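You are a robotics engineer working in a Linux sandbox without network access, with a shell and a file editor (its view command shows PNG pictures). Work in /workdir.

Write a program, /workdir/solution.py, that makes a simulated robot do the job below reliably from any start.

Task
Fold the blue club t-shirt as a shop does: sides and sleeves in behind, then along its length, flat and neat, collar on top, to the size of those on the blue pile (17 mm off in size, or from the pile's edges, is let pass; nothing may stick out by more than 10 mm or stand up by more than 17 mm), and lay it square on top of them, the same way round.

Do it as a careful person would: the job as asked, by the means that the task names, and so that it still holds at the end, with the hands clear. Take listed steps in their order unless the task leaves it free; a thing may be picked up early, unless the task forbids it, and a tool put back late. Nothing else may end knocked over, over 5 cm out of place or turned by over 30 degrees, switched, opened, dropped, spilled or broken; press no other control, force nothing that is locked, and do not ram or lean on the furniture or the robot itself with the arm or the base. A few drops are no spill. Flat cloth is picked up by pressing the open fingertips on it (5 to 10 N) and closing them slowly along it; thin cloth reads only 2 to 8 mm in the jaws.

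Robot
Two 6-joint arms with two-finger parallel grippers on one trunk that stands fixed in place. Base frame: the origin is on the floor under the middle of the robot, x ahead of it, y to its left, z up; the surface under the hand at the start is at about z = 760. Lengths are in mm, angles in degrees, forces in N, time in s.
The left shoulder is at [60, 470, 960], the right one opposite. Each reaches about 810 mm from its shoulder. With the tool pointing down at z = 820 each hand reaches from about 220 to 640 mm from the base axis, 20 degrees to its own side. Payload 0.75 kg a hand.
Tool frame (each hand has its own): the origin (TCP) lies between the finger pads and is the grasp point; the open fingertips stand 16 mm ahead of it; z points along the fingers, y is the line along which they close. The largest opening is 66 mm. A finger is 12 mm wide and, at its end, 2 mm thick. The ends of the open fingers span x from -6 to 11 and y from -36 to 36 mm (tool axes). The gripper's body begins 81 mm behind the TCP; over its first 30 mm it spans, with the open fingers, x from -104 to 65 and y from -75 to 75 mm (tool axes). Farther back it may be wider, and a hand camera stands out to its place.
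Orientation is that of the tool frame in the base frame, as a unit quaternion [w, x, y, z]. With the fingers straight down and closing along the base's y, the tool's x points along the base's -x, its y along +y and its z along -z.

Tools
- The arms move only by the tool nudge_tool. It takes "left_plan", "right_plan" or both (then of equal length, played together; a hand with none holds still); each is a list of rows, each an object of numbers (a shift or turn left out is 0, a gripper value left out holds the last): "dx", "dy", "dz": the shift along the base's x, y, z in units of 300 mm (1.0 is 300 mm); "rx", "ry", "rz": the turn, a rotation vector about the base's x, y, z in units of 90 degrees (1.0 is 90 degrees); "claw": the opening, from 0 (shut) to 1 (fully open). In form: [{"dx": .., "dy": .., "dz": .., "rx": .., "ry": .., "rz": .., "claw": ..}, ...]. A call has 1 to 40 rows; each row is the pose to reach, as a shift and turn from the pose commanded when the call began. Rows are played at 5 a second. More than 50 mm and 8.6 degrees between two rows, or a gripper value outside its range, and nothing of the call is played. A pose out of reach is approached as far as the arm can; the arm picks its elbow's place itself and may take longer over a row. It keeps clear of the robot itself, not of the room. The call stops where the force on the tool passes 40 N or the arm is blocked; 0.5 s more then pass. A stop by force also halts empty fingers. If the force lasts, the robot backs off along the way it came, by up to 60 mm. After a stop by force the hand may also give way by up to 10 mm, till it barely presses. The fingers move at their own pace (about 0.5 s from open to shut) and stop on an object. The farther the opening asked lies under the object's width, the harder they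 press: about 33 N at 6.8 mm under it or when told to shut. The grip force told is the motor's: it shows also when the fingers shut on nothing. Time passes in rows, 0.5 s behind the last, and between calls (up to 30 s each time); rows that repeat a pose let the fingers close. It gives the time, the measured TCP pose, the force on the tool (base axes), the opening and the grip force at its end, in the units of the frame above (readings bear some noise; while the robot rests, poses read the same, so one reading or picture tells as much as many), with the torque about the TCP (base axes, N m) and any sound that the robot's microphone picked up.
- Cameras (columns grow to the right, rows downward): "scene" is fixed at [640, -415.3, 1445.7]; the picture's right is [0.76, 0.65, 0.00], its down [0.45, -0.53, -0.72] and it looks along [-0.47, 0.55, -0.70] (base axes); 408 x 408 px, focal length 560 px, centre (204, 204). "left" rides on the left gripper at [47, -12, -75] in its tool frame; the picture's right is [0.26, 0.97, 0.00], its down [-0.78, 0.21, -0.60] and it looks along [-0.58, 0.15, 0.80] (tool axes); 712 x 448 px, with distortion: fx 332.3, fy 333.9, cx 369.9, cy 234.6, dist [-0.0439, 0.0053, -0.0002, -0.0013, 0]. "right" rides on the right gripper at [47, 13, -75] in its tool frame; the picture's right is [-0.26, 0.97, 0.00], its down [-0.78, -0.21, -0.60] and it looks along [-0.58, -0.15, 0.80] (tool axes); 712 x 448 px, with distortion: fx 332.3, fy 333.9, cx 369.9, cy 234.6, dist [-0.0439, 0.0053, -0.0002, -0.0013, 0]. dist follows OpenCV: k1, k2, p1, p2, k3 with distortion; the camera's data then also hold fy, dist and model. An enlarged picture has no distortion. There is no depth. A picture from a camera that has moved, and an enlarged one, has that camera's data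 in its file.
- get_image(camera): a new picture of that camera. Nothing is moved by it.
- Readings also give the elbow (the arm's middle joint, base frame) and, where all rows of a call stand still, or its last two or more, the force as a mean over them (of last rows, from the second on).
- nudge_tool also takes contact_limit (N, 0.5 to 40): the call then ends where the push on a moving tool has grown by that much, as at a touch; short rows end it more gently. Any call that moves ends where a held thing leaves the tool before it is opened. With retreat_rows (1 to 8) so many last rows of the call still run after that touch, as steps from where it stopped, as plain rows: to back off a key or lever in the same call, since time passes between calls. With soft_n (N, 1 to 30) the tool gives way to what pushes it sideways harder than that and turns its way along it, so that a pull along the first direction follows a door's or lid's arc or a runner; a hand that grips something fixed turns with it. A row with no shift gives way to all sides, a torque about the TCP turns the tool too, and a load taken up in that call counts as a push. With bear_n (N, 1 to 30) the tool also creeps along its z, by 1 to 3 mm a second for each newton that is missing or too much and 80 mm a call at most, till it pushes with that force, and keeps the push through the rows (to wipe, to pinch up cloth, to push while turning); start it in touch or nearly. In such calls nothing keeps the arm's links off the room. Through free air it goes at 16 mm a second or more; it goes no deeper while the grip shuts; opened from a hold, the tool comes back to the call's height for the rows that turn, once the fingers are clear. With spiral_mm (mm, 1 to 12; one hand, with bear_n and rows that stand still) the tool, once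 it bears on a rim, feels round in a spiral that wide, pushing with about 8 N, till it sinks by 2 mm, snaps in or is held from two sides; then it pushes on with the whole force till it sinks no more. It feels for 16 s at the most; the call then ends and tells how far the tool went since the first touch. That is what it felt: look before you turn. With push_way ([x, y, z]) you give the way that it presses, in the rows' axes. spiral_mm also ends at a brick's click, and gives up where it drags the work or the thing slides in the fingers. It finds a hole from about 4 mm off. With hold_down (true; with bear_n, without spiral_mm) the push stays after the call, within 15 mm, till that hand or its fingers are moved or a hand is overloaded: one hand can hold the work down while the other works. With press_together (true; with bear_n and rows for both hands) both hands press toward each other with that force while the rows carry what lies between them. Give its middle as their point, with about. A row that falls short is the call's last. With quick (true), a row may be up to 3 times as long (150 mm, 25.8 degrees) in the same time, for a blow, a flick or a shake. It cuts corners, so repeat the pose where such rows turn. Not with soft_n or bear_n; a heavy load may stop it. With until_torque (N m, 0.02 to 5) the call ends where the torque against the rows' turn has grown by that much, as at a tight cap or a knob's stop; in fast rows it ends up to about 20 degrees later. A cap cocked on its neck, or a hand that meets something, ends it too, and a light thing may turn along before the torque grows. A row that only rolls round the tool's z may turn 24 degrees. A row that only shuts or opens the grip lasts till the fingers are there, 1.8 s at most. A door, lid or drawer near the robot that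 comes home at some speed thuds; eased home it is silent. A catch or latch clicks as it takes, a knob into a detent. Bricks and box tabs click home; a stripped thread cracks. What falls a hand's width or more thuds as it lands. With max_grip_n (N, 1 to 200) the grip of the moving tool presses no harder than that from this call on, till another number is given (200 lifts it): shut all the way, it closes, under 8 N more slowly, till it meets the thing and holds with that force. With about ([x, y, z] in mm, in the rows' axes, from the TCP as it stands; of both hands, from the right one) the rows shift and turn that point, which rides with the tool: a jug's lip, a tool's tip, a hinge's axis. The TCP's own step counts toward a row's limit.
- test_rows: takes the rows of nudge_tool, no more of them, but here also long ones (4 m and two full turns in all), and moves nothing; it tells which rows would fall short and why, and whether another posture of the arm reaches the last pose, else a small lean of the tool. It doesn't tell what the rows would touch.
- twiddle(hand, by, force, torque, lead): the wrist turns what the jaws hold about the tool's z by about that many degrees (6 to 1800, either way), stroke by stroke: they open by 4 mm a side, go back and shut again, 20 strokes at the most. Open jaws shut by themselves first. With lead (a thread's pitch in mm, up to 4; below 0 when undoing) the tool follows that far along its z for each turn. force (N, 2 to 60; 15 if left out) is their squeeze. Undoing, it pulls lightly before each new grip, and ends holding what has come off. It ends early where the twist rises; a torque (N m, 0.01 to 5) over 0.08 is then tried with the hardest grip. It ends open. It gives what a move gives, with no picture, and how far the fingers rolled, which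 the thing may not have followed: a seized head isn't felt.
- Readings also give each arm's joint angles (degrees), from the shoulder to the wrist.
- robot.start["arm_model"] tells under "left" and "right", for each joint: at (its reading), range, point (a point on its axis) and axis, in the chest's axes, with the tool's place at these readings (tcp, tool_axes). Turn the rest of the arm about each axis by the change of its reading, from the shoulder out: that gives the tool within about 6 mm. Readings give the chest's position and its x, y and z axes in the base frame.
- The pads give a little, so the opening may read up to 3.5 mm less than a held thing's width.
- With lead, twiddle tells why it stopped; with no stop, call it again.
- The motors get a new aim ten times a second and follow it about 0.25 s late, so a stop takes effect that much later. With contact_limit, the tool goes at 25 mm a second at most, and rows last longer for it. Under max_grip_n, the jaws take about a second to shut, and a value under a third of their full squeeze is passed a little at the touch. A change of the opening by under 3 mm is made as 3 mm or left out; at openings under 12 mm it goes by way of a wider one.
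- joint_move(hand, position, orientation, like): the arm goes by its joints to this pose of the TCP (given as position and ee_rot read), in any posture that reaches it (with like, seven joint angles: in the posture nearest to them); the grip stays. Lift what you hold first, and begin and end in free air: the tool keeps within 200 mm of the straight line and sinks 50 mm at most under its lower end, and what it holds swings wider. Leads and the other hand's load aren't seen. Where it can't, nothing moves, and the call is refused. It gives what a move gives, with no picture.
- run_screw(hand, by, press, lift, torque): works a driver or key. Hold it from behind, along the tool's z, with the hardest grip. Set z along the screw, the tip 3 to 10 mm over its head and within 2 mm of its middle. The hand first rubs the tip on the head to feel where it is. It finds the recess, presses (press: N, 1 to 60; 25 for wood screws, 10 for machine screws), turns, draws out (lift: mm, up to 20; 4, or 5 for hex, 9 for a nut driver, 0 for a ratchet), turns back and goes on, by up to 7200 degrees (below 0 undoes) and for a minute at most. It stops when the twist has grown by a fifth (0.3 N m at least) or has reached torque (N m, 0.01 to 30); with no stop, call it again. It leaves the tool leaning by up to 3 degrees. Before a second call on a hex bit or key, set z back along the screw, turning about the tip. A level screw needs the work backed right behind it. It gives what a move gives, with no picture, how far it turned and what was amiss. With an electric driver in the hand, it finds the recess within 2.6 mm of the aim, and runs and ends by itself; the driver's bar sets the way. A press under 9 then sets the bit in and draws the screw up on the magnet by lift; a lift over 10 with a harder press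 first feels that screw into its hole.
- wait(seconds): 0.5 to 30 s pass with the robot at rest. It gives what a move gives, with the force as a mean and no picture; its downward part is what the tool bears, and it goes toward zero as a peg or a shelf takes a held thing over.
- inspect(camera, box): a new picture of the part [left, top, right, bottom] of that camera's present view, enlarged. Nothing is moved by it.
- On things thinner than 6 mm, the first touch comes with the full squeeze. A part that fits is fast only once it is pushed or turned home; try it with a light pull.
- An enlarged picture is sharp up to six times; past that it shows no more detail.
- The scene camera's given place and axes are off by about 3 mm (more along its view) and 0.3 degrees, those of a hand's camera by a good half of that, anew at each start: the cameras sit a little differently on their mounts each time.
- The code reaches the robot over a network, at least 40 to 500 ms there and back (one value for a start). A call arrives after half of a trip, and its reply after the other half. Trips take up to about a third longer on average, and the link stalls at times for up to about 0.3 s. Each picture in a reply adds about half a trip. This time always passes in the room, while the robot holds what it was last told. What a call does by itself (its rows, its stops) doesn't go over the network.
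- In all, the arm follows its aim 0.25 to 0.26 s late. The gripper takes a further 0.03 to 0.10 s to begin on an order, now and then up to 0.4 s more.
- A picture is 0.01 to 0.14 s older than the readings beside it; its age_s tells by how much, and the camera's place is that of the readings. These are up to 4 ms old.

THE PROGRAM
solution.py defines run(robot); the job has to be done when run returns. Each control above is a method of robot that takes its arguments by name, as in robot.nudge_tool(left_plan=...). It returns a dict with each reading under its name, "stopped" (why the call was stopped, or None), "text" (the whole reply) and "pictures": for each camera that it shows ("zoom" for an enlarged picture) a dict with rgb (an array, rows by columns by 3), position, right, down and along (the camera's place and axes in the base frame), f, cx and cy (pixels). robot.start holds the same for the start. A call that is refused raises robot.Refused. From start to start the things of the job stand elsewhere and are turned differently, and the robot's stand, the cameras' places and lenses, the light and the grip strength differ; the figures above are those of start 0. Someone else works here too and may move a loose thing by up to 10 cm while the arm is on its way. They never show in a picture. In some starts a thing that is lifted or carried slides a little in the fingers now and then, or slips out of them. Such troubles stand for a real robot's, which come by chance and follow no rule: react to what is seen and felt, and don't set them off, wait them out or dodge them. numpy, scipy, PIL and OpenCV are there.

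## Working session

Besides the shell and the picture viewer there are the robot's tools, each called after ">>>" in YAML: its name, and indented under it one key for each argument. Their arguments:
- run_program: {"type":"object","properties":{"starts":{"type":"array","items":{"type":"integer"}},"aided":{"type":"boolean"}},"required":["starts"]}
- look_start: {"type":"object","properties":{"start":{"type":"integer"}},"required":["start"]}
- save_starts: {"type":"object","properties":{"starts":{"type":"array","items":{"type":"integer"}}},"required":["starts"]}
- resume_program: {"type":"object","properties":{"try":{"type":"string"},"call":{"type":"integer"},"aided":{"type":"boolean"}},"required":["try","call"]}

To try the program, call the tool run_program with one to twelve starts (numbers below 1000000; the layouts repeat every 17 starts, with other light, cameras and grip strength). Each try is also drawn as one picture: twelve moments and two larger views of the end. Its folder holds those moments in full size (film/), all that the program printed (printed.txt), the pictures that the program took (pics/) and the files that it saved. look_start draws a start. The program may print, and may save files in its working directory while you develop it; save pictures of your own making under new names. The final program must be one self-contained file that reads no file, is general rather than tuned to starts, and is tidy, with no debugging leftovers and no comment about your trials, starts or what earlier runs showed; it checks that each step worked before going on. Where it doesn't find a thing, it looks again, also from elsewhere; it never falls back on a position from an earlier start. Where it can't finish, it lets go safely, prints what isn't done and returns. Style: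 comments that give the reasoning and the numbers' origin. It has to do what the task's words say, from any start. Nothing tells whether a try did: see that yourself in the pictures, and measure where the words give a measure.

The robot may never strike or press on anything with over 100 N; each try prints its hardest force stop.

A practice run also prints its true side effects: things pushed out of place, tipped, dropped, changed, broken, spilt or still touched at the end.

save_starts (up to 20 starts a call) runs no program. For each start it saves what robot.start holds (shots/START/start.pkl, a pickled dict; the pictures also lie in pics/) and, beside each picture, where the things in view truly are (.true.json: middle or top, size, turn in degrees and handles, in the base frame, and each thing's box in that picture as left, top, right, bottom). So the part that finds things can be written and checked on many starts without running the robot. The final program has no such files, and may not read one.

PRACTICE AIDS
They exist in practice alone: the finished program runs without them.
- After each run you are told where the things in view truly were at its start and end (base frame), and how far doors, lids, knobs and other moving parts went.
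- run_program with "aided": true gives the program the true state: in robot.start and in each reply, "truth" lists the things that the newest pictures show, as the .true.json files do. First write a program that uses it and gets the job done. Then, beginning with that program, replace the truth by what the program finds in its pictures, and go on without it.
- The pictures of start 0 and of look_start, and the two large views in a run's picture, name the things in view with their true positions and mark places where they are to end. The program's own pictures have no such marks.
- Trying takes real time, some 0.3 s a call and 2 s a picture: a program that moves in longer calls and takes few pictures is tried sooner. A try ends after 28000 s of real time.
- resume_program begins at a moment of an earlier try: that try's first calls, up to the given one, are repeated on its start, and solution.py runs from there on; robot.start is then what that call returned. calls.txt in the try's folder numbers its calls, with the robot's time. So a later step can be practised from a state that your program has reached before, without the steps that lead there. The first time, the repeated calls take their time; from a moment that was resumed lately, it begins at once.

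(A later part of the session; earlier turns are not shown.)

```bash
cd /workdir && cat src/c_arm.py
```

```text
# ---------------------------------------------------------------- arms

TIP = np.array([2.5, 0.0, 16.0])   # middle of the fingertips in the tool frame
JAWS = 66.0
# From the fingertips, in tool axes: the gripper's cross-shaped body; with it the open fingers and the wrist.
BODY = np.array([(x, side * y, z) for x, y in ((-106, 40), (-25, 75), (25, 75), (63, 40))
                 for side in (1, -1) for z in (-97.0, -135.0)])
HAND = np.vstack([BODY, [(x, y, 0) for x in (-9, 9) for y in (-36, 36)],
                  [(*heading(angle) * 52, -250) for angle in range(0, 360, 45)]])
WAYS = np.array([unit(np.r_[heading(angle), slope]) for angle in range(0, 360, 10) for slope in (-1, -0.4, 0, 0.4, 1)])
APART = 14.0      # the least gap between the hands; each may be some millimetres from where it is thought to be
MOST_TURN = 138.0   # of a hand from the way that its arm points; the wrist ends at 175, and leaning uses up some
# Friction holds the three big joints still while their aim is within this much of them.
PLAY = np.radians([0.27, 0.62, 0.55])
UPPER_ARM_KINK = 11.3   # the line shoulder-elbow leans this much more than the shoulder joint reads


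def tool_axes(facing, lean=0.0):
    """Fingers level on the table; the tool leans by `lean` degrees, its tips toward `facing`.

    The hand camera looks toward `facing` too, and the fingers close across it.
    """
    angles = np.stack(np.broadcast_arrays(facing, np.negative(lean)), -1)
    return Rotation.from_euler("ZY", angles, degrees=True).as_matrix() * (-1, 1, -1)


def tipped(axes, way, degrees):
    """Tool axes leaned so much, with the tips toward `way`."""
    turns = np.multiply.outer(np.radians(degrees), np.r_[-across(heading(way)), 0])
    return Rotation.from_rotvec(turns).as_matrix() @ axes


def gaps(left_tip, left_axes, right_tip, right_axes):
    """The gap between the hands for each pair from two stacks of tool axes, by the plane that parts them best."""
    left, right = (WAYS @ (tip[:, None] + axes @ HAND.T) for tip, axes in ((left_tip, left_axes), (right_tip, right_axes)))
    return (right.min(2) - left.max(2)[:, None]).max(2)


class Pose:
    """Where the fingertips truly are to be, with the tool's axes and the opening in mm."""

    def __init__(self, tip, axes, opening=None):
        self.tip, self.axes, self.opening = np.array(tip, float), axes, opening

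    def shifted(self, by, opening=None):
        return Pose(self.tip + by, self.axes, opening)

    def facing(self):
        """The way that a ridge of cloth between the jaws runs, in degrees."""
        return bearing(-across(self.axes[:2, 1]))

    def steps_to(self, other, step, turn):
        angle = np.degrees(norm(rotvec(other.axes @ self.axes.T)))
        return int(np.ceil(max(1, norm(other.tip - self.tip) / step, angle / turn)))

    def toward(self, other, share):
        turn = rot(rotvec(other.axes @ self.axes.T) * share)
        opening = other.opening
        if opening is not None and self.opening is not None:
            opening = self.opening + (opening - self.opening) * share
        return Pose(self.tip + (other.tip - self.tip) * share, turn @ self.axes, opening)


class Arm:
    """One arm's geometry, and the gap between its readings and the truth."""

    def __init__(self, name, start):
        self.name = name
        model = start["arm_model"][name]
        points = np.array(model["point"]) + start["chest position"]
        self.shoulder = points[1]
        self.upper, self.fore = norm(points[3] - points[1]), norm(points[5] - points[3])
        self.hand = norm(np.array(model["tcp"]) + start["chest position"] - points[5])
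        self.most_shoulder, self.most_bend = model["range"][1][1], model["range"][5][1]
        self.sightings = []
        self.moves = 0
        self.pile = None                       # the frame of the one thing that stands in the way
        self.read(start)
        self.aim = Pose(self.tcp, self.axes)   # the robot's aim, as a reading
        self.strain = np.zeros(3)              # where in its play each big joint rests
        self.offset = np.zeros(6)              # the usual gap from reading to aim, play apart
        self.rest = np.zeros(6)                # that gap after the last move

    def read(self, reply):
        w, x, y, z = reply[self.name + "_ee_rot"]
        self.tcp = np.array(reply[self.name + "_position"], float)
        self.axes = Rotation.from_quat([x, y, z, w]).as_matrix()
        self.opening = reply[self.name + "_grip_width"]
        self.joints = reply[self.name + "_joint angles"]

    def jacobian(self, tcp, axes):
        """How the tool moves and turns with each of the six joints, elbow up."""
        wrist = tcp - axes[:, 2] * self.hand
        out = unit(wrist - self.shoulder)
        span = min(norm(wrist - self.shoulder), self.upper + self.fore - 0.1)
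        pitch = unit([-out[1], out[0], 0.0])
        along = (self.upper ** 2 - self.fore ** 2 + span ** 2) / (2 * span)
        elbow = self.shoulder + out * along + np.cross(out, pitch) * np.sqrt(self.upper ** 2 - along ** 2)
        forearm = unit(wrist - elbow)
        bend = np.cross(forearm, axes[:, 2])
        bend = unit(bend * np.sign(bend @ pitch + 0.3 * norm(bend)) + 0.05 * pitch)
        points = np.array([self.shoulder, self.shoulder, elbow, wrist, wrist, wrist])
        directions = np.array([UP, pitch, pitch, forearm, bend, axes[:, 2]])
        return np.vstack([np.cross(directions, tcp - points).T, directions.T])

    def aims_for(self, readings, offset):
        """Aims that bring the tool to these readings: each joint is led on by its play."""
        aims, last = [], self.tcp - self.axes[:, 2] * self.hand
        for pose in readings:
            jacobian = self.jacobian(pose.tip, pose.axes)[:, :3]
            wrist = pose.tip - pose.axes[:, 2] * self.hand
            levers = jacobian[:3] + np.cross(jacobian[3:].T, wrist - pose.tip).T
            turns = np.linalg.solve(levers.T @ levers + 10.0 ** 2 * np.eye(3), levers.T @ (wrist - last))
            moving = np.abs(turns) * np.linalg.norm(levers, axis=0) > 0.7
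            self.strain = np.where(moving, PLAY * np.sign(turns), self.strain)
            lead = jacobian @ self.strain + offset
            aims.append(Pose(pose.tip + lead[:3], rot(lead[3:]) @ pose.axes, pose.opening))
            last = wrist
        return aims

    def arrived(self, aim, offset, trust):
        """Learn from where a move has ended. Without an aim, the robot has put its own back at the tool."""
        self.moves += 1
        self.aim = aim or Pose(self.tcp, self.axes)
        jacobian = self.jacobian(self.tcp, self.axes)
        gap = np.r_[self.aim.tip - self.tcp, rotvec(self.aim.axes @ self.axes.T)]
        if aim is None:
            offset = self.offset = np.zeros(6)
        usual = gap - jacobian[:, :3] @ self.strain
        self.offset = self.offset + trust * (usual - self.offset) * (aim is not None)
        self.strain = np.clip(np.linalg.lstsq(jacobian, gap - offset, rcond=None)[0][:3], -PLAY, PLAY)
        self.rest = gap - jacobian[:, :3] @ self.strain

    def carried(self, pose, shift):
        """The pose shifted a little by the big joints alone, so that the wrist's play stays out of it."""
        jacobian = self.jacobian(self.tcp, self.axes)[:, :3]
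        levers = jacobian[:3] + np.cross(jacobian[3:].T, self.axes @ TIP).T
        turns = np.linalg.solve(levers.T @ levers + 30.0 ** 2 * np.eye(3), levers.T @ shift)
        return Pose(pose.tip + levers @ turns, rot(jacobian[3:] @ turns) @ pose.axes)

    def note(self, view):
        """Learn from a located picture how far the tool is from its reading."""
        turn = view.axes @ view.told_axes.T
        shift = view.place + turn @ (self.tcp - view.told_place) - self.tcp
        scale = np.array([2.0] * 3 + [0.012] * 3)   # how well a picture tells it (mm, radians)
        rows = self.jacobian(self.tcp, self.axes) / scale[:, None]
        self.sightings.append((self.tcp, self.moves, rows.T @ rows, rows.T @ (np.r_[shift, rotvec(turn)] / scale)))

    def error(self, tcp, axes):
        """Shift and turn from reading to truth, as joint offsets fitted to near and recent sightings."""
        if not self.sightings:
            return np.zeros(6)
        places, moves, normals, sides = map(np.array, zip(*self.sightings[-40:]))
        weights = (0.5 + np.linalg.norm(places - tcp, axis=1) / 100 + 0.3 * np.minimum(self.moves - moves, 3)) ** -2
        offsets = np.linalg.solve(np.eye(6) / 0.04 ** 2 + np.tensordot(weights, normals, 1), weights @ sides)
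        return self.jacobian(tcp, axes) @ offsets

    def truth_of(self, tcp, axes, opening=None):
        error = self.error(tcp, axes)
        axes = rot(error[3:]) @ axes
        return Pose(tcp + error[:3] + axes @ TIP, axes, opening)

    def reading_for(self, pose):
        """The reading at which the tool truly has this pose."""
        tcp = pose.tip - pose.axes @ TIP
        error = self.error(tcp, pose.axes)
        error = self.error(tcp - error[:3], rot(-error[3:]) @ pose.axes)
        return tcp - error[:3], rot(-error[3:]) @ pose.axes

    def spare(self, tip, axes):
        """Degrees (or mm of clearance) left to the nearest limit, for a stack of tool axes."""
        error = self.error(tip - axes[0] @ TIP, axes[0])
        pointing = axes[:, :, 2] @ rot(-error[3:]).T
        wrist = tip - error[:3] - axes @ TIP - pointing * self.hand - self.shoulder
        span, radius = np.linalg.norm(wrist, axis=1), np.linalg.norm(wrist[:, :2], axis=1)
        cosine = (self.upper ** 2 - self.fore ** 2 + span ** 2) / (2 * span * self.upper)
        upper = np.arctan2(radius, wrist[:, 2]) - np.arccos(np.minimum(cosine, 1))
        elbow = self.upper * np.c_[wrist[:, :2] * (np.sin(upper) / radius)[:, None], np.cos(upper)]
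        forearm = (wrist - elbow) / self.fore
        pitch = np.c_[-wrist[:, 1], wrist[:, 0], 0 * radius] / radius[:, None]
        ahead, aside, under = (np.sum(pointing * axis, 1) for axis in (forearm, pitch, np.cross(pitch, forearm)))
        bend, roll = np.degrees([np.arctan2(np.hypot(aside, under), ahead), np.arctan2(np.abs(aside), under)])
        body = tip + np.swapaxes(axes @ BODY.T, 1, 2)
        if self.pile is not None:
            over = np.abs(self.pile.local(body)) < (PILE_LENGTH / 2 + 25, PILE_WIDTH / 2 + 25)
            body[..., 2] -= PILE_TOP * over.all(2)
        clearance = body[..., 2].min(1) - TABLE_Z
        # Kept in hand: 12 mm of stretch, 1.5 degrees at the shoulder, 6 at the wrist and 8 mm under the
        # gripper's body. Near the straight wrist, or bent upward from it, the forearm would roll over.
        return np.min([(self.upper + self.fore - 12 - span) / 5, self.most_bend - 6 - bend, clearance - 8,
                       self.most_shoulder - 1.5 - np.degrees(upper) + UPPER_ARM_KINK, bend - 16, 95 - roll], 0)

    def leaned(self, pose):
        """The pose, leaned away from the shoulder no more than the arm needs to reach it, and what is then spare."""
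        axes = tipped(pose.axes, bearing(pose.tip - self.shoulder), np.arange(0, 110, 1.0))
        spare = self.spare(pose.tip, axes)
        best = np.argmax(np.minimum(spare, 0))
        return Pose(pose.tip, axes[best], pose.opening), spare[best]

    def within_reach(self, pose):
        """The pose with the lean that it needs; if no lean will do, it is drawn in toward the shoulder."""
        inward = np.r_[unit((self.shoulder - pose.tip)[:2]), 0.0]
        for short in range(0, 300, 3):
            near, spare = self.leaned(pose.shifted(inward * short, pose.opening))
            if spare >= 0:
                break
        return near

    def upright(self, tip, opening=None, turn=0.0):
        """Fingers down at `tip`, turned so much from the way that the arm points."""
        return Pose(tip, tool_axes(bearing(tip - self.shoulder) + turn), opening)

    def halfway(self, first, second):
        """The pose between two others. The wrist can't roll round by the back, so it takes the long way."""
        middle = first.toward(second, 0.5)
        turns = [wrap(pose.facing() - bearing(pose.tip - self.shoulder)) for pose in (first, second)]
        return self.upright(middle.tip, middle.opening, np.mean(turns)) if np.ptp(turns) > 130 else middle

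    def stances(self, tip, ridge, turns):
        """The best ways to stand at `tip` with both fingertips level, for a ridge of cloth that runs along
        `ridge`, the hand's turn being between the two `turns`: their faults, and their tool axes."""
        straight = bearing(tip - self.shoulder)
        turn, lean = np.mgrid[0:360:5, -52:53:4].reshape(2, -1)
        turn = wrap(turn + ridge - straight)
        axes = tool_axes(straight + turn, lean)
        fault = (wrap(2 * (straight + turn - ridge)) / 2) ** 2 + 0.1 * lean ** 2 + 0.005 * turn ** 2
        fault[(self.spare(tip, axes) < 0.5) | (turn < turns[0]) | (turn > turns[1])] = np.inf
        best = np.argsort(fault)[:150]
        return fault[best], axes[best]


class Trouble(Exception):
    """A step has not worked; what lies on the table has to be looked at afresh."""


class Rig:
    """Both arms and their cameras."""

    def __init__(self, robot):
        self.robot = robot
        self.arms = {hand: Arm(hand, robot.start) for hand in HANDS}
        self.map = None

    def pose(self, hand):
        """Where the hand truly is."""
        arm = self.arms[hand]
        return arm.truth_of(arm.tcp, arm.axes, arm.opening)

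    def send(self, rows, **options):
        """One call of the arms' tool; the rows are aims, for each hand."""
        arguments = {}
        for hand in rows[0]:
            start = self.arms[hand].aim
            arguments[hand + "_plan"] = plan = []
            for pose in (row[hand] for row in rows):
                values = np.r_[(pose.tip - start.tip) / 300, rotvec(pose.axes @ start.axes.T) / (np.pi / 2)]
                plan.append(dict(zip(("dx", "dy", "dz", "rx", "ry", "rz"), map(float, values))))
                if pose.opening is not None:
                    plan[-1]["claw"] = float(np.clip(pose.opening / JAWS, 0, 1))
        reply = self.robot.nudge_tool(**arguments, **options)
        for arm in self.arms.values():
            arm.read(reply)
        return reply

    def play(self, plans, fine=False, **options):
        """Play rows of true poses, as many for each hand. Fine moves go on from the last one's error."""
        offsets = {hand: self.arms[hand].rest if fine else self.arms[hand].offset for hand in plans}
        aims = {}
        for hand, plan in plans.items():
            arm = self.arms[hand]
            aims[hand] = arm.aims_for([Pose(*arm.reading_for(pose), pose.opening) for pose in plan], offsets[hand])
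        rows, last = [], {hand: self.arms[hand].aim for hand in plans}
        for poses in zip(*aims.values()):   # no step may pass 50 mm or 8.6 degrees
            row = dict(zip(plans, poses))
            parts = max(last[hand].steps_to(row[hand], 49.5, 8.5) for hand in plans)
            rows += [{hand: last[hand].toward(row[hand], (i + 1) / parts) for hand in plans} for i in range(parts)]
            last = row
        for first in range(0, len(rows), 40):
            part = rows[first:first + 40]
            reply, trouble = self.send(part, **options), None
            for hand in plans:
                arm, aim = self.arms[hand], Pose(part[-1][hand].tip, part[-1][hand].axes)
                lost = reply["stopped"] or norm(aim.tip - arm.tcp - arm.offset[:3]) > 40
                # Only a free arm tells its usual error; the first moves and a limit of reach tell most.
                free = arm.opening > 20 and not fine and first + 40 >= len(rows)
                trust = 1.0 if hand + " hand out of reach" in reply["text"] else max(0.25, 1 / (1.3 + arm.moves)) * free
                arm.arrived(None if lost else aim, offsets[hand], trust)
                if lost:
                    trouble = reply["stopped"] or "the %s arm fell short" % hand
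            if trouble:
                raise Trouble("a move has failed: %s" % trouble)

    def reachable(self, poses, linked):
        """The poses as the arms can take them. Linked hands hold one cloth: where one falls short, both give way."""
        for _ in range(3):
            near = {hand: self.arms[hand].within_reach(pose) for hand, pose in poses.items()}
            short = max((near[hand].tip - poses[hand].tip for hand in poses), key=norm)
            if not linked or norm(short) < 1:
                break
            poses = {hand: pose.shifted(short, pose.opening) for hand, pose in poses.items()}
        if len(near) == 2:   # where the hands come close, the left one leans out of the way
            left, right = near["left"], near["right"]
            axes = tipped(left.axes, bearing(right.tip - left.tip), np.arange(0, 60, 2.0))
            room = np.minimum(gaps(left.tip, axes, right.tip, right.axes[None])[:, 0], APART)
            room[1:] += 5 * np.minimum(self.arms["left"].spare(left.tip, axes)[1:], 0)
            near["left"] = Pose(left.tip, axes[np.argmax(room)], left.opening)
            if room.max() < APART - 6: print('DBG close', room.max(), left.tip, right.tip)
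        return near

    def stances(self, grips):
        """Level poses for one hand or both, clear of each other; `grips` holds what Arm.stances takes."""
        faults, axes = zip(*(self.arms[hand].stances(*grip) for hand, grip in grips.items()))
        tips, fault = [grip[0] for grip in grips.values()], faults[0]
        if len(grips) == 2:
            fault = np.where(gaps(tips[0], axes[0], tips[1], axes[1]) < APART, np.inf, np.add.outer(*faults))
        if np.isinf(fault.min()):
            return None
        best = np.unravel_index(np.argmin(fault), fault.shape)
        return {hand: Pose(tip, stack[i]) for hand, tip, stack, i in zip(grips, tips, axes, best)}

    def go(self, *waypoints, step=42.0, turn=7.5, stay=0, linked=False):
        """Lead the hands through waypoints (each a pose for every hand), leaning them as reach demands."""
        last, rows = {hand: self.pose(hand) for hand in waypoints[0]}, []
        for poses in waypoints:
            poses = self.reachable(poses, linked)
            middle = {hand: self.arms[hand].halfway(last[hand], poses[hand]) for hand in poses}
            count = max(middle[hand].steps_to(poses[hand], step / 2, turn / 2) for hand in poses)
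            for share in np.linspace(0, 2, count + 1)[1:]:
                ends = (last, middle, share) if share < 1 else (middle, poses, share - 1)
                rows.append(self.reachable({h: ends[0][h].toward(ends[1][h], ends[2]) for h in poses}, linked))
            last = poses
        self.play({hand: [row[hand] for row in rows + rows[-1:] * stay] for hand in last})

    def settle(self, tips, tolerance=2.0, tries=2):
        """Friction leaves the fingertips some millimetres off: move on by what is missing."""
        for _ in range(tries):
            plans = {}
            for hand, tip in tips.items():
                now = self.pose(hand)
                if norm(tip - now.tip) > tolerance:
                    plans[hand] = [self.arms[hand].carried(now, (tip - now.tip) * share) for share in (0.6, 1.0)]
            if not plans:
                break
            self.play(plans, fine=True)

    def grip(self, hands, opening):
        """Move the fingers alone."""
        self.send([{hand: self.arms[hand].aim.shifted(0, opening) for hand in hands}])

    def view(self, hand, picture):
        """A hand camera's picture, with its pose as far as the arm's errors are known."""
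        arm = self.arms[hand]
        view = View(picture, hand, arm.opening)
        error = arm.error(arm.tcp, arm.axes)
        turn = rot(error[3:])
        view.place = arm.tcp + error[:3] + turn @ (view.told_place - arm.tcp)
        view.axes = turn @ view.told_axes
        return view

    def look(self, hand):
        view = self.view(hand, self.robot.get_image(camera=hand)["pictures"][hand])
        if self.map is not None and self.map.locate(view):
            self.arms[hand].note(view)
        return view
```

```bash
cd /workdir && cat src/d_sight.py src/e_cloth.py
```

```text
# ---------------------------------------------------------------- what lies on the table

BLUE = 0.15   # the shirts' blueness is over 0.3 even in shade; that of the cover and the print is under 0.05

# Shapes are in mm: (toward the collar, to the left of that). The pile's were measured on its top shirt.
PILE_TOP = 42.0
PILE_LENGTH, PILE_WIDTH = 222.0, 180.0


def mirrored(half):
    """A whole outline from its left half."""
    half = np.array(half, float)
    return np.vstack([half, half[::-1] * (1, -1)])


PILE_OUTLINE = mirrored([(-110, 70), (-102, 83), (-75, 87), (80, 90), (90, 84), (99, 61), (108, 50), (98, 20)])
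PILE_PRINT = mirrored([(-80, 12), (-55, 12), (2, 36)])


def cells_in(polygon):
    mask = np.zeros(GRID_SHAPE, np.uint8)
    cv2.fillPoly(mask, [np.int32(np.round(to_cells(polygon) * 8))], 1, shift=3)
    return mask > 0


def sample(image, xy):
    """Values of a top view at table points."""
    cells = to_cells(xy)
    return ndimage.map_coordinates(image.astype(np.float32), [cells[..., 1], cells[..., 0]], order=1, mode="nearest")


def depth_in(mask):
    """Distance from the mask's rim in mm, positive inside."""
    inside, outside = (cv2.distanceTransform(m.astype(np.uint8), cv2.DIST_L2, 5) for m in (mask, ~mask))
    return np.where(mask, inside - 0.5, 0.5 - outside) * CELL


def largest_part(mask):
    count, labels, stats, _ = cv2.connectedComponentsWithStats(mask.astype(np.uint8))
    return labels == 1 + np.argmax(stats[1:, cv2.CC_STAT_AREA]) if count > 1 else mask


def along_rim(polygon, spacing=6.0):
    """Evenly spaced points on a polygon."""
    pieces = zip(polygon, np.roll(polygon, -1, 0))
    return np.vstack([np.linspace(a, b, max(1, int(norm(b - a) / spacing)), endpoint=False) for a, b in pieces])


class Frame:
    """A place on the table with a heading in degrees."""

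    def __init__(self, origin, angle):
        self.origin, self.angle = np.array(origin, float), float(angle)
        self.axes = np.array([heading(angle), across(heading(angle))])

    def __call__(self, points):
        return self.origin + np.asarray(points, float) @ self.axes

    def local(self, xy):
        return (np.asarray(xy, float)[..., :2] - self.origin) @ self.axes.T


def search_shape(evidence, polygons, rim):
    """The frame in which a shape (an outline, then its holes) covers most of the evidence (-1 to 1) and
    least of it lies just outside the points of its `rim`; with the share that agrees."""
    coarse = 4
    small = cv2.resize(evidence.astype(np.float32), None, fx=1 / coarse, fy=1 / coarse, interpolation=cv2.INTER_AREA)
    size, middle = CELL * coarse, (polygons[0].min(0) + polygons[0].max(0)) / 2
    half = int(np.linalg.norm(polygons[0] - middle, axis=1).max() / size) + 6
    best = (-np.inf, None)
    for angle in range(0, 360, 4):
        turned = Frame((half, half), angle)
        body, band = np.zeros((2, 2 * half + 1, 2 * half + 1), np.uint8)
        cv2.fillPoly(body, [np.int32(np.round(turned((p - middle) / size)[:, ::-1] * 8)) for p in polygons], 1, shift=3)
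        band[tuple(np.int32(np.round(turned((rim - middle) / size))).T)] = 1
        weights = np.float32(np.where(grow(band, 3), 2.0 * body - 1, 0.3 * body))
        scores = cv2.filter2D(small, -1, weights / np.abs(weights).sum(), borderType=cv2.BORDER_CONSTANT)
        _, score, _, cell = cv2.minMaxLoc(scores)
        if score > best[0]:
            place = Frame(from_cells((np.array(cell) + 0.5) * coarse - 0.5), angle)
            best = (score, Frame(place(-middle), angle))
    return best


def snap(frame, points, mask, seen, scale=3.0):
    """Move a frame till its points lie on the mask's rim; points far from the rim count little."""
    depth, known = depth_in(mask), shrink(seen, 3)

    def moved(x):
        return Frame(frame.origin + x[:2] * 10, frame.angle + x[2] * 3)

    points = points[sample(known, frame(points)) > 0.5]
    if len(points) < 10:
        return frame
    return moved(least_squares(lambda x: sample(depth, moved(x)(points)), np.zeros(3), loss="cauchy",
                               f_scale=scale, diff_step=None, x_scale=1.0, jac="3-point").x)


def table_edge(views):
    """The x at which the red cover begins; the table's edge runs along y."""
    colours, seen = top_view(views)
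    colours = colours.astype(np.float32) + 5
    red = (colours[..., 0] > 2 * colours[..., 1]) & (colours[..., 0] > 1.6 * colours[..., 2])
    middle = np.abs(GRID_XY[0, :, 1] - 150) < 350
    share = red[:, middle].sum(1) / np.maximum(seen[:, middle].sum(1), 50)
    covered = np.flatnonzero(ndimage.minimum_filter1d(share, 15, origin=-7) > 0.04)
    if not len(covered):
        raise Trouble("the table's edge is not in view")
    return float(GRID_XY[covered[0], 0, 0])


def blue_in(views, height):
    """Where the views show blue at this height, and where they show anything."""
    colours, seen = top_view(views, height)
    return (blueness(cv2.GaussianBlur(colours, (0, 0), 0.8)) > BLUE) & seen, seen


def find_pile(views):
    """The frame of the pile's top shirt, by its outline and its print; None if it is not in view."""
    blue, seen = blue_in(views, PILE_TOP - 5)
    score, frame = search_shape(2.0 * blue - seen, [PILE_OUTLINE, PILE_PRINT], np.vstack([along_rim(PILE_OUTLINE), along_rim(PILE_PRINT)]))
    print('DBG pile score', round(score, 2))
    if score < 0.62:
        return None
    solid = ndimage.binary_fill_holes(shrink(grow(blue, 5), 5))
    return snap(frame, along_rim(PILE_OUTLINE), solid, seen)


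class Sight:
    """The loose shirt from above: its outline, and its print."""

    def __init__(self, views, pile, height=6.0):
        self.views, self.height = views, height
        votes = np.zeros(GRID_SHAPE, np.float32)
        self.seen = np.zeros(GRID_SHAPE, bool)
        for view in views:
            colours, seen, coarse = view.from_above(height)
            if pile is not None:
                seen &= ~self.behind(pile, view, height)
            tint = blueness(cv2.GaussianBlur(colours, (0, 0), 0.8))
            # A raised fold hides the cover from one side only, so red that is seen outweighs blue.
            # Grey may be cover, but also print, deep shade or an arm.
            light = colours.max(2)
            blue = tint > BLUE * np.clip(light / 70, 0.35, 1)   # in deep shade all colours fade
            vote = np.where(blue, 1.0, np.where(tint < -0.25, -4.0, -0.9 * (light > 60)))
            votes += seen * vote / np.maximum(coarse, 0.7) ** 3
            self.seen |= seen
        self.blue = grow(shrink(votes > 0, 1), 1)
        # The print is white: gaps of its size within the blue are cloth too.
        self.cloth = ndimage.binary_fill_holes(largest_part(shrink(grow(self.blue, 4), 4)))
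        self.area = self.cloth.sum() * CELL ** 2
        self.points = GRID_XY[self.cloth].astype(float)
        self.depth = depth_in(self.cloth)

    @staticmethod
    def behind(pile, view, height):
        """The cells that the pile hides from a camera; its lower shirt may stand out by 15 mm."""
        corners = pile(mirrored([(-PILE_LENGTH / 2 - 12, PILE_WIDTH / 2 + 15), (PILE_LENGTH / 2 + 15, PILE_WIDTH / 2 + 15)]))
        above = view.place[2] - TABLE_Z
        shadow = view.place[:2] + (corners - view.place[:2]) * (above - height) / (above - PILE_TOP)
        return cells_in(cv2.convexHull(np.float32(np.vstack([corners, shadow])))[:, 0])

    def tip(self, way, inset=15.0):
        """The spot just inside the cloth's farthest end in this direction, and the way that end points."""
        inner = self.points[sample(self.depth, self.points) > 4]
        end = inner[np.argmax(inner @ way)]
        near = self.points[np.linalg.norm(self.points - end, axis=1) < 40]
        out = unit(end - near.mean(0))
        return end - out * (inset - 5), out

    def corner(self, near, out, radius):
        """The cloth's corner that points toward `out`, within `radius` of `near`; None if there is none."""
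        inner = self.points[sample(self.depth, self.points) > 3]
        inner = inner[np.linalg.norm(inner - near, axis=1) < radius + 8]
        corner = inner[np.argmax(inner @ out)] + out * 4 if len(inner) else None
        return corner if len(inner) and norm(corner - near) < radius else None

    def ends(self):
        """The two tips that lie farthest apart, the left one first."""
        hull = cv2.convexHull(np.float32(self.points))[:, 0].astype(float)
        gaps = hull[:, None] - hull
        way = unit(gaps[np.unravel_index(np.argmax(np.linalg.norm(gaps, axis=2)), gaps.shape[:2])])
        way = way * np.sign(way[1] or 1)
        return self.tip(way), self.tip(-way)

    def reach(self, point, way, most=70.0):
        """How far the cloth goes on from a point in this direction; negative if it ends before the point."""
        steps = np.arange(-most, most, 0.5)
        inside = sample(self.depth, point + np.outer(steps, way)) > 0
        return float(steps[np.flatnonzero(inside)[-1]]) if inside.any() else -most

    def agrees(self, view, pile, spot):
        """Whether a closer picture still shows the cloth round this spot where it was."""
        close = Sight([view], pile)
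        zone = close.seen & self.seen & (np.linalg.norm(GRID_XY - spot[:2].astype(np.float32), axis=2) < 90)
        wrong = zone & ((close.blue & (self.depth < -14)) | (~close.blue & shrink(self.blue, 8)))
        return wrong.sum() < 0.12 * zone.sum() + 30


# The shirt as it lies flat, from the middle of its hem; measured on pictures of it.
SHIRT = mirrored([(0, 157), (242, 159), (236, 200), (315, 248), (372, 165), (408, 72), (424, 53), (412, 35)])
SHIRT_PRINT = mirrored([(200, 55), (228, 55), (322, 45)])
SHIRT_LENGTH, SHIRT_SIDE = 424.0, 157.0
SLEEVE_TIP = SHIRT[3]


def cut(polygon, point, away):
    """What is left of a polygon when all beyond `point`, in the direction `away`, is taken off."""
    beyond = (polygon - point) @ np.asarray(away, float)
    kept = []
    for a, b, over_a, over_b in zip(polygon, np.roll(polygon, -1, 0), beyond, np.roll(beyond, -1)):
        if over_a <= 0:
            kept.append(a)
        if over_a * over_b < 0:
            kept.append(a + (b - a) * over_a / (over_a - over_b))
    return np.array(kept)


def between(left, right):
    """The shirt between two lines along it."""
    return cut(cut(SHIRT, (0, left), (0, 1)), (0, right), (0, -1))


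class Lie:
    """Where a flat part of the shirt lies. Only its true edges are fitted, unless it is `whole`."""

    def __init__(self, sight, part, whole=False):
        rim = along_rim(part)
        rim = rim[[whole or cv2.pointPolygonTest(np.float32(SHIRT), tuple(point), True) < 1.5 for point in rim]]
        _, frame = search_shape(2.0 * sight.cloth - sight.seen, [part], rim)
        self.frame = frame = snap(frame, rim, sight.cloth, sight.seen)
        self.misfit = float(np.minimum(np.abs(sample(sight.depth, frame(rim))), 15).mean())
        # Only the front bears a print.
        self.front = (cells_in(frame(SHIRT_PRINT)) & sight.cloth & ~sight.blue).sum() * CELL ** 2 > 200


def flat_side(sight):
    """The lie of a sleeve with its shoulder and armpit, and its side (1 or -1); None if none lies flat."""
    part = np.vstack([[(120, 158)], SHIRT[1:6], [(400, 30), (330, 10), (215, 85)]])
    lie, side = min(((Lie(sight, part * (1, side)), side) for side in (1, -1)), key=lambda known: known[0].misfit)
    print('DBG side', round(lie.misfit, 1), side, lie.front, round(lie.frame.angle))
    return (lie, side) if lie.misfit < 3.3 else None   # mm; true fits are off by 1 to 3, false ones by 4 and more


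# ---------------------------------------------------------------- handling cloth

# Hand poses (x, y, height, facing, lean) whose pictures together show the whole work place,
# and those that show the pile's side of the table.
OVER_SHIRT = {"left": (370, 170, 410, -60, 10), "right": (332, -410, 435, 108, -12)}
OVER_PILE = {"left": (290, 400, 420, -15, -4), "right": (374, -300, 400, 10, -8)}


def outlook(places, ahead=0.0):
    return {hand: Pose(at((x + ahead, y), height), tool_axes(facing, lean), JAWS)
            for hand, (x, y, height, facing, lean) in places.items()}


class Bench:
    """The table with the pile on it, and the plain moves of work with cloth."""

    def __init__(self, robot):
        self.rig = rig = Rig(robot)
        pictures = robot.start["pictures"]
        views = [View(pictures["scene"], "scene")] + [rig.view(hand, pictures[hand]) for hand in HANDS]
        for places in (OVER_PILE, OVER_SHIRT):
            rig.go(outlook(places))
            views += [rig.look(hand) for hand in HANDS]
        rig.map = TableMap(views)
        for hand, view in zip(HANDS, views[-2:]):
            rig.arms[hand].note(view)
        self.edge = table_edge(views)
        self.set_pile(find_pile(views[-4:]))
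        self.sight = Sight(views[-2:], self.pile)

    def set_pile(self, frame):
        self.pile = frame
        for arm in self.rig.arms.values():
            arm.pile = frame

    def look(self, hands):
        """Pictures from these hands; what they show of the cover for the first time extends the map."""
        views = [self.rig.look(hand) for hand in hands]
        for view in views:
            if view.located:
                self.rig.map.add(view, only_new=True)
        return views

    def survey(self, height=6.0):
        """Look at the shirt from above with both hands; its widest part is so high."""
        self.rig.go(outlook(OVER_SHIRT, max(0.0, self.edge - 240)))
        self.sight = Sight(self.look(HANDS), self.pile, height)
        return self.sight

    def stances(self, grips, spin=0.0):
        """Poses for pinches (for each hand a spot, and the way that the ridge is to run) after which the
        wrists can still turn by `spin`; None if they are out of reach."""
        if any(spot is None for spot, _ in grips.values()):
            return None
        turns = (-MOST_TURN - min(spin, 0), MOST_TURN - max(spin, 0))
        return self.rig.stances({hand: (at(spot), ridge, turns) for hand, (spot, ridge) in grips.items()})

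    def take(self, choose, opening=36.0, least=0.3):
        """Pinch the cloth at the poses that `choose` picks from the sight; a miss is followed by a fresh look."""
        for miss in range(3):
            poses = choose()
            if poses is None:
                raise Trouble("the cloth is out of reach")
            if self.pinch(poses, opening + 4 * miss, 1.5 - 2 * miss):
                if min(self.rig.arms[hand].opening for hand in poses) > least:
                    return
                self.let_go(poses, opening)
            self.survey(self.sight.height)
        raise Trouble("the fingers got no hold of the cloth")

    def pinch(self, poses, opening, height):
        """Shut the fingers on the table at these poses, unless a look from close by shows the shirt moved."""
        rig = self.rig
        rig.go({**outlook(OVER_PILE), **{hand: pose.shifted(UP * 75, JAWS) for hand, pose in poses.items()}})
        if not all([self.sight.agrees(rig.look(hand), self.pile, pose.tip) for hand, pose in poses.items()]):
            print('DBG moved')
            return False
        rig.go({hand: pose.shifted(UP * (height + 26), opening) for hand, pose in poses.items()})
        for above in (20.0, 0.0):
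            rig.settle({hand: pose.tip + UP * (height + above) for hand, pose in poses.items()}, tries=1)
        rig.grip(poses, 0.0)
        print('DBG pinch', {h: (rig.pose(h).tip - p.tip, rig.arms[h].opening, round(p.facing()), round(np.degrees(np.arccos(min(1, -p.axes[2, 2]))))) for h, p in poses.items()})
        return True

    def check_hold(self, hands):
        for hand in hands:
            if self.rig.arms[hand].opening < 0.2:   # empty jaws read 0, two layers of cloth about 2
                raise Trouble("the cloth has slipped from the %s hand" % hand)

    def let_go(self, hands, opening=30.0):
        self.rig.grip(hands, opening)
        self.rig.go({hand: self.rig.pose(hand).shifted(UP * 90) for hand in hands})

    def put_down(self):
        """After a mishap: lower whatever the hands still hold onto the free part of the table, and let go."""
        arms = self.rig.arms
        holding = [hand for hand in HANDS if 0.2 <= arms[hand].opening < 15]
        try:
            tips = {hand: self.rig.pose(hand).tip for hand in holding}
            if holding and max(tip[2] for tip in tips.values()) > TABLE_Z + 40:
                middle = np.mean(list(tips.values()), 0)
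                shift = np.array([self.edge + 150, min(middle[1], -80.0), middle[2]]) - middle
                self.rig.go(*({hand: arms[hand].upright(np.r_[(tip + shift)[:2], z]) for hand, tip in tips.items()}
                              for z in (max(middle[2], TABLE_Z + 200), TABLE_Z + 35)), linked=True)
        finally:
            self.let_go(HANDS, 40.0)

    def lay_line(self, start, end):
        """Hang the shirt from the right hand and lay it in a line: its farthest corner comes to lie free."""
        rig, arm = self.rig, self.rig.arms["right"]
        here = rig.pose("right").tip
        rig.go(*({"right": arm.upright(tip)} for tip in (here + UP * 100, at(start, 540))), stay=3)
        self.check_hold(["right"])
        rig.go(*({"right": arm.upright(tip)} for tip in (at(start, 510), at(end + unit(start - end) * 70, 30), at(end, 18))))
        self.let_go(["right"])


class Hold:
    """The shirt in both hands. Moves are given in a frame that goes with the shirt, and the wrists turn with it.

    A place is (frame, d, n, height); each of the last three is one number, or one for each hand.
    """

    def __init__(self, bench, frame):
        self.bench, self.rig, self.angle = bench, bench.rig, frame.angle
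        poses = [self.rig.pose(hand) for hand in HANDS]
        self.d, self.n = frame.local([pose.tip for pose in poses]).T
        straights = [bearing(pose.tip - self.rig.arms[hand].shoulder) for hand, pose in zip(HANDS, poses)]
        self.facings = [straight + wrap(pose.facing() - straight) for straight, pose in zip(straights, poses)]

    def grips(self, frame, *place):
        """For each hand: the hand's name, its arm, where its fingertips are, and its turn."""
        for hand, facing, d, n, height in zip(HANDS, self.facings, *(np.broadcast_to(value, 2) for value in place)):
            arm, tip = self.rig.arms[hand], at(frame((d, n)), height)
            turn = facing + wrap(frame.angle - self.angle) - bearing(tip - arm.shoulder)
            yield hand, arm, tip, np.clip(turn, -MOST_TURN, MOST_TURN)

    def poses(self, *place):
        return {hand: arm.upright(tip, None, turn) for hand, arm, tip, turn in self.grips(*place)}

    def move(self, *places, **options):
        self.rig.go(*(self.poses(*place) for place in places), linked=True, **options)
        self.bench.check_hold(HANDS)

    def lower(self, *places, step=18.0):
        """The same, slowly, and ending just at the last place with the fingertips level if they can be."""
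        last = self.rig.stances({hand: (tip, bearing(tip - arm.shoulder) + turn, np.clip((turn - 30, turn + 30), -MOST_TURN, MOST_TURN))
                                 for hand, arm, tip, turn in self.grips(*places[-1])}) or self.poses(*places[-1])
        self.rig.go(*(self.poses(*place) for place in places[:-1]), last, linked=True, step=step)
        self.rig.settle({hand: pose.tip for hand, pose in last.items()}, 2.5, 1)
        print('DBG lowered', {h: (self.rig.pose(h).tip - p.tip, self.rig.arms[h].opening, round(p.facing()), round(np.degrees(np.arccos(min(1, -p.axes[2, 2]))))) for h, p in last.items()})
        self.bench.check_hold(HANDS)
```

```bash
cd /workdir && cat src/f_fold.py src/g_pile.py
```

```text
# ---------------------------------------------------------------- spreading and folding

HALF_WIDTH = 92.0
PACKET_LENGTH = 226.0
HEM_PINCH, SHOULDER_PINCH = np.array([12.0, 149.0]), np.array([364.0, 149.0])


class Folder(Bench):

    def left_bound(self):
        """The y up to which the shirt and the left hand may go without touching the pile."""
        return min(self.pile(PILE_OUTLINE)[:, 1].min() - 55, 60.0)

    def line_out(self, pick, leftward=True):
        """Lay the shirt in a line from the first of the tips that `pick` names and the right hand reaches."""
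        def choose():
            return next(filter(None, (self.stances({"right": (spot, bearing(out))}) for spot, out in pick())), None)

        self.take(choose, 42.0)
        left, right = np.array([self.edge + 150, 20.0]), np.array([self.edge + 190, -530.0])
        self.lay_line(*((right, left) if leftward else (left, right)))
        self.survey()

    def open_out(self):
        """Take the line by both ends and lay it toward the robot: a sleeve comes to lie flat on the far side."""
        self.take(lambda: self.stances({hand: (spot, bearing(out)) for hand, (spot, out) in zip(HANDS, self.sight.ends())}))
        left, right = (self.rig.pose(hand).tip[:2] for hand in HANDS)
        lying, laid = Frame(left, bearing(right - left)), Frame((max(self.edge + 20, 270.0), self.left_bound()), -90)
        hold = Hold(self, lying)
        d = hold.d + (0, 10)
        hold.move((lying, d, 0, 70), (laid, d, 365, 370), stay=3)
        hold.move((laid, d, 365, 345), (laid, d, 30, 32), (laid, d, 0, 20), step=30)
        self.let_go(HANDS)
        self.survey()

    def hem_spot(self, frame, side, radius):
        """Where to pinch the hem's corner on this side; None if it isn't within `radius` of its place."""
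        corner = np.array([0, SHIRT_SIDE])
        found = self.sight.corner(frame(corner * (1, side)), unit((-1, side)) @ frame.axes, radius)
        return None if found is None else found + ((HEM_PINCH - corner) * (1, side)) @ frame.axes

    def far_side(self):
        """The lie of a far side that is flat, with its hem on the left, and the poses that take it; else None."""
        lie, side = flat_side(self.sight) or (None, 0)
        if side == 1 and abs(wrap(lie.frame.angle + 90)) < 75:
            frame = lie.frame
            poses = self.stances({"left": (self.hem_spot(frame, 1, 75), frame.angle),
                                  "right": (frame(SHOULDER_PINCH), frame.angle)}, wrap(-90 - frame.angle))
            return poses and (lie, poses)
        return None

    def turn_over(self):
        """Hang the shirt by the hem's corner and the shoulder of its far side and lay it toward the robot.

        If it comes to lie on its face, that side is folded over at once, and True is returned.
        """
        lies = []

        def choose():
            lie, poses = self.far_side() or (None, None)
            lies.append(lie)
            return poses

        self.take(choose, 34.0)
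        lying, fold = lies[-1].frame, lies[-1].front
        laid = Frame((max(self.edge + 117, 390.0), 5.0) if fold else (max(self.edge + 140, 400.0), min(self.left_bound(), 40.0)), -90)
        hold = Hold(self, lying)
        d = HEM_PINCH[0] + np.array([0, min(SHOULDER_PINCH[0] - HEM_PINCH[0] + 4, np.ptp(hold.d) + 30)])
        print('DBG side hold', hold.d, hold.n, d)
        middle = Frame((lying((0, SHIRT_SIDE)) + laid((0, 215))) / 2, -90 + wrap(lying.angle + 90) / 2)
        hold.move((lying, hold.d, hold.n, 60), (middle, d, 0, 250), (laid, d, (215, 270), 415), stay=3)
        lay = (laid, d, (215, 270), 395), (laid, d, 190, 295)
        if fold:
            # The sleeve hangs from the hand: it is carried across first and then laid on the way back.
            hold.move(*lay, (laid, d, -130, 90), step=25)
            hold.move((laid, d, -90, 100), (laid, d, 35, 100), step=22, stay=1)
            dbg_hang(self, 'over', at(laid((200, 0)), 30), 240)
            hold.lower(*((laid, d, n, height) for n, height in ((35, 80), (0, 68), (-30, 45), (-49, self.low[0]))))
        else:
            hold.move(*lay, (laid, d, -110, 45), (laid, d, -149, 18), step=25)
        self.let_go(HANDS, 34.0)
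        self.survey()
        return fold

    def near_fold(self, frame):
        """How far from the shirt's middle the near fold lies, at the hem and at the sleeve's tip, and how crooked it is."""
        ds = np.arange(20.0, 380, 10)
        widths = np.array([self.sight.reach(frame((d, -HALF_WIDTH)), -frame.axes[1], 45) + HALF_WIDTH for d in ds])
        line = np.polyfit(ds, widths, 1)
        return np.polyval(line, (HEM_PINCH[0], SLEEVE_TIP[0])), np.abs(widths - np.polyval(line, ds)).max()

    def half_folded(self):
        """The lie of the shirt on its face with a neat near fold; None if it lies otherwise."""
        lie = Lie(self.sight, cut(SHIRT, (0, -70), (0, -1)))
        widths, crooked = self.near_fold(lie.frame)
        print('DBG half', round(lie.misfit, 1), lie.front, lie.frame.origin, round(lie.frame.angle), widths, round(crooked))
        neat = lie.misfit < 3.5 and np.abs(widths - HALF_WIDTH).max() < 20 and crooked < 12
        return lie if neat and not lie.front else None

    def loose_tips(self):
        """Tips to hang the shirt from, best first: a known corner of the hem, else the tip that stands off
        from the line last held, as that one unrolls the rest."""
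        sight, tips = self.sight, []
        lie, side = flat_side(sight) or (None, 0)
        spot = lie and self.hem_spot(lie.frame, side, 75)
        if spot is not None:
            tips.append((spot, spot - sight.points.mean(0)))
        (left, _), (right, _) = sight.ends()
        way = across(unit(left - right))
        off = (sight.points - left) @ way
        return tips + [sight.tip(way * np.sign(off.max() + off.min())), sight.tip(heading(-90))]

    def spread(self):
        """Work the heap open till it lies face down with its near side folded in."""
        self.line_out(lambda: [self.sight.tip(heading(way), 18) for way in (-90, -135, 180)], leftward=False)
        snapshot(self, 'a_heap', state=False)
        self.line_out(lambda: self.sight.ends())
        snapshot(self, 'b0_line', state=False)
        self.open_out()
        snapshot(self, 'b0_open')
        for round in range(1, 12):
            if _LOG['clock'] > self.patience: break
            try:
                if self.far_side():
                    done = self.turn_over() and self.half_folded()
                    snapshot(self, 'b%d_turn' % round)
                    if done:
                        return
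                else:
                    self.line_out(self.loose_tips)
                    snapshot(self, 'b%d_line' % round, state=False)
                    self.open_out()
                    snapshot(self, 'b%d_open' % round)
            except Trouble as trouble:
                print('TROUBLE', trouble)
                self.put_down()
                self.survey()
                snapshot(self, 'b%d_trouble' % round, state=False)
        raise Trouble("the shirt could not be spread out")

    def fold_far(self):
        """Roll the far side over, low, by the hem's corner and the sleeve's tip, till the strip is as wide as the pile."""
        frames = []

        def choose():
            lie = self.half_folded()
            if lie is None:
                raise Trouble("the near fold has come undone")
            frame = lie.frame
            frames.append(frame)
            tip = self.sight.corner(frame(SLEEVE_TIP), unit((0.2, 1)) @ frame.axes, 32)
            return self.stances({"left": (self.hem_spot(frame, 1, 32), frame.angle),
                                 "right": (None if tip is None else tip + (-3, -12) @ frame.axes, frame.angle)})

        self.take(choose, 34.0)
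        frame = frames[-1]
        hold = Hold(self, frame)
        d, fold = hold.d + (-1, 4), 2 * HALF_WIDTH - self.near_fold(frame)[0] + 9
        print('DBG far', 'hold', hold.d, hold.n, 'fold', fold)
        flap = hold.n - fold
        hold.lower(*((frame, d, fold + flap * share, height) for share, height in
                     ((0.9, (20, 30)), (0.45, (34, 65)), (0, (38, 78)), (-0.55, (30, 58)), (-1, self.low[0] + np.array([0, 9])))))
        self.let_go(HANDS, 34.0)
        self.survey(10.0)

    def strip(self):
        """The frame of the shirt with both sides folded in; its collar is on the right."""
        frame = Lie(self.sight, between(HALF_WIDTH, -HALF_WIDTH), whole=True).frame
        frame = frame if abs(wrap(frame.angle + 90)) < 90 else Frame(frame((SHIRT_LENGTH - 10, 0)), frame.angle + 180)
        s = self.sight
        print('DBG strip', frame.origin, round(frame.angle), 'widths', [round(sum(s.reach(frame((d, k * 92)), frame.axes[1] * k, 40) + 92 for k in (1, -1))) for d in (20, 100, 200, 300, 370)],
              'hem', [s.reach(frame((0, n)), -frame.axes[0], 40) for n in (-68, 0, 68)], 'collar', [s.reach(frame((424, n)), frame.axes[0], 50) for n in (-53, 0, 53)])
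        return frame

    def fold_hem(self):
        """Lift the hem, draw the strip toward the middle of the table by it, and lay the hem on the shoulders."""
        frames = []

        def choose():
            frame = self.strip()
            frames.append(frame)
            spots = [frame((0, n)) for n in (-68, 68)]
            return self.stances({hand: (spot + frame.axes[0] * (14 - self.sight.reach(spot, -frame.axes[0], 30)), frame.angle + 90)
                                 for hand, spot in zip(HANDS, spots)})

        self.take(choose, self.hem_bite, 1.2)
        lying = frames[-1]
        hold = Hold(self, lying)
        n = hold.n + (-2, 2)
        laid = Frame(lying((-(40 - lying((SHIRT_LENGTH - PACKET_LENGTH, 0))[1]), 0)), lying.angle)
        print('DBG hem', 'hold', hold.d, hold.n, 'laid', laid.origin)
        hold.move((lying, hold.d, n, 45), (lying, -25, n, 120), (laid, 100, n, 190), step=22, stay=1)
        dbg_hang(self, 'hemup')
        hold.lower(*((laid, d, n, height) for d, height in ((135, 175), (205, 145), (275, 105), (330, 62), (355, self.low[1] + 12))), step=22)
        self.let_go(HANDS, self.hem_bite)
        self.survey(18.0)

    def packet(self):
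        """The frame of the folded shirt, from the middle of its fold toward the collar, and its length and width."""
        sight = self.sight
        box = mirrored([(-PACKET_LENGTH / 2, HALF_WIDTH), (PACKET_LENGTH / 2 - 10, HALF_WIDTH)])
        frame = Lie(sight, box, whole=True).frame
        frame = Frame(frame.origin, -90 + wrap(2 * (frame.angle + 90)) / 2)

        def extent(way, offsets):
            return np.array([sight.reach(frame(way * 100 + across(way) * offset), way @ frame.axes, 60) + 100 for offset in offsets])

        far, near = (extent(np.array([0, side]), np.arange(-70, 71, 10)).mean() for side in (1, -1))
        fold, collar = (extent(np.array([end, 0]), np.arange(-60, 61, 10)) for end in (-1, 1))
        print('DBG packet', frame.origin, round(frame.angle), 'width', round(far + near), 'fold', fold, 'collar', collar)
        return Frame(frame((-fold.mean(), (far - near) / 2)), frame.angle), fold.mean() + collar.max(), far + near

# ---------------------------------------------------------------- the pile

SHARPEST = 0.24   # degrees a millimetre: two fingertips steer the pile round a radius of 240 mm


def pushed(poses, face, length, turn):
    """Where piles (rows of x, y, angle) get by an arc; `face` is the push's way from the collar's, in degrees."""
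    way = np.radians(poses[..., 2] + face + turn / 2)
    return poses + np.stack(np.broadcast_arrays(length * np.cos(way), length * np.sin(way), turn), -1)


def points_of(poses, points):
    """Points of the pile for each of many poses: an array of poses by points by x and y."""
    cos, sin = (f(np.radians(poses[:, 2:])) for f in (np.cos, np.sin))
    d, n = np.asarray(points, float).T
    return np.stack([poses[:, :1] + d * cos - n * sin, poses[:, 1:2] + d * sin + n * cos], -1)


def pose_of(frame):
    return np.r_[frame.origin, wrap(frame.angle)]


class Mover(Folder):

    def see_pile(self):
        """Find the pile afresh from straight above it."""
        views = []
        for offset, facing in (((-20, 0), 0), ((10, 30), -60)):
            self.rig.go({"left": Pose(at(self.pile.origin + offset, 330), tool_axes(facing, -10), JAWS)})
            views += self.look(["left"])
        self.pile_views = views
        frame = find_pile(views)
        if frame is None:
            raise Trouble("the pile is not in view")
        self.set_pile(frame)
        print('DBG pile', pose_of(frame), pile_truth())

    def push(self, face, length, turn):
        """Push the pile along an arc with both open fingertips, low on one of its sides."""
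        rig, start = self.rig, pose_of(self.pile)
        half = (PILE_WIDTH if face % 180 else PILE_LENGTH) / 2 + 8
        self.set_pile(None)

        def behind(share, gap, height):
            pile = pushed(start, face, length * share, turn * share)
            tip = at(pile[:2] - heading(pile[2] + face) * (half + gap), height)
            # Pushing toward its own shoulder the hand goes backward, as the wrist can't roll that far.
            facing = pile[2] + face
            backward = abs(wrap(facing - bearing(tip - rig.arms["left"].shoulder))) > 125
            return {"left": Pose(tip, tool_axes(facing + 180 * backward, 0 if backward else 10), JAWS)}

        rig.go(behind(0, 35, 110), behind(0, 35, 16))
        rig.settle({"left": behind(0, 35, 10)["left"].tip}, 3, 1)
        rig.go(*(behind(share, 0, 10) for share in np.linspace(0, 1 + 6 / length, 2 + int(length / 20))), step=11)
        rig.go(behind(1, 25, 14), behind(1, 35, 110))
        end = pushed(start, face, length, turn)
        print('DBG pushed', face, length, turn, end)
        self.set_pile(Frame(end[:2], end[2]))

    def next_push(self, miss, barred):
        """The first of the one or two pushes that leave the least `miss` (mm, for rows of poses)."""
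        legs = np.array([(face, length, length * SHARPEST * steer) for face in (0, 90, 180, 270)
                         for length in np.arange(0, 310, 10.0) for steer in np.linspace(-1, 1, 9 if length else 1)])
        effort = 0.02 * legs[:, 1] + 0.05 * np.abs(legs[:, 2]) + 3 * (legs[:, 1] > 0)
        first = pushed(pose_of(self.pile), *legs.T)
        best = (np.inf, None)
        for i in np.flatnonzero((barred(first) <= 0) & (legs[:, 1] > 0)):
            ends = pushed(first[i], *legs.T)
            best = min(best, (effort[i] + np.min(effort + miss(ends) + np.maximum(barred(ends), 0)), i))
        return legs[best[1]]

    def bring_within_reach(self, left_end):
        shoulder = self.rig.arms["right"].shoulder[:2]
        box = mirrored([(-111, 92), (111, 92)])

        def barred(poses):
            corners = points_of(poses, box)
            return np.maximum(self.edge + 5 - corners[..., 0].min(1), left_end + 15 - corners[..., 1].min(1))

        def miss(poses, spare=14.0):
            return np.maximum(np.linalg.norm(points_of(poses, [(60, -66)])[:, 0] - shoulder, axis=1) - 750 + spare, 0)

        for _ in range(5):
            if miss(pose_of(self.pile)[None], 0.0)[0] <= 0:
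                return
            self.push(*self.next_push(miss, barred))
            self.see_pile()
        raise Trouble("the pile could not be brought within reach")

    def stack(self):
        packets = []

        def choose():
            frame, length, width = self.packet()
            packets.append((frame, length))
            return self.stances({hand: (frame((length - self.stub, side * (width / 2 - 24))), frame.angle + 90)
                                 for hand, side in zip(HANDS, (-1, 1))}, wrap(self.pile.angle + 180 - frame.angle) - 8)

        self.take(choose, self.bite, 1.5)
        (lying, length), pile = packets[-1], self.pile
        hold = Hold(self, lying)
        n, free = hold.n + (-2, 2), hold.d.mean() - self.bite / 2 + 4
        print('DBG flip hold', hold.d, hold.n, 'length', length, 'free', free)
        # From the fold's place on the pile toward the robot: the packet is laid at negative d, on its other face.
        laid = Frame(pile((-length / 2, 0)), pile.angle + 180)
        middle = Frame((lying.origin + laid.origin) / 2, lying.angle + wrap(laid.angle - lying.angle) / 2)
        hold.move((lying, hold.d - 5, n, 45), (lying, 0.7 * free, n, 0.8 * free), (lying, 0.35 * free, n, free + 20),
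                  (lying, 30, n, free + PILE_TOP + 25), step=20, stay=1)
        dbg_hang(self, 'lift')
        hold.move((middle, 20, n, free + PILE_TOP + 25), (laid, 0, n, free + PILE_TOP + 15), step=22, stay=3)
        dbg_hang(self, 'hang')
        hold.lower(*((laid, -free * ahead, n, PILE_TOP + free * up + 15) for ahead, up in
                     ((0.05, 0.9), (0.4, 0.78), (0.72, 0.5), (0.92, 0.22), (1.0, 0.03))))
        dbg_hang(self, 'down', at(pile.origin, 50))
        self.rig.grip(HANDS, self.bite)
        dbg_hang(self, 'open', at(pile.origin, 50))
        ahead = np.r_[pile.axes[0], 0]
        self.rig.go(*({hand: self.rig.pose(hand).shifted(by) for hand in HANDS} for by in (ahead * 25 + UP * 12, ahead * 35 + UP * 90)), step=20)
```

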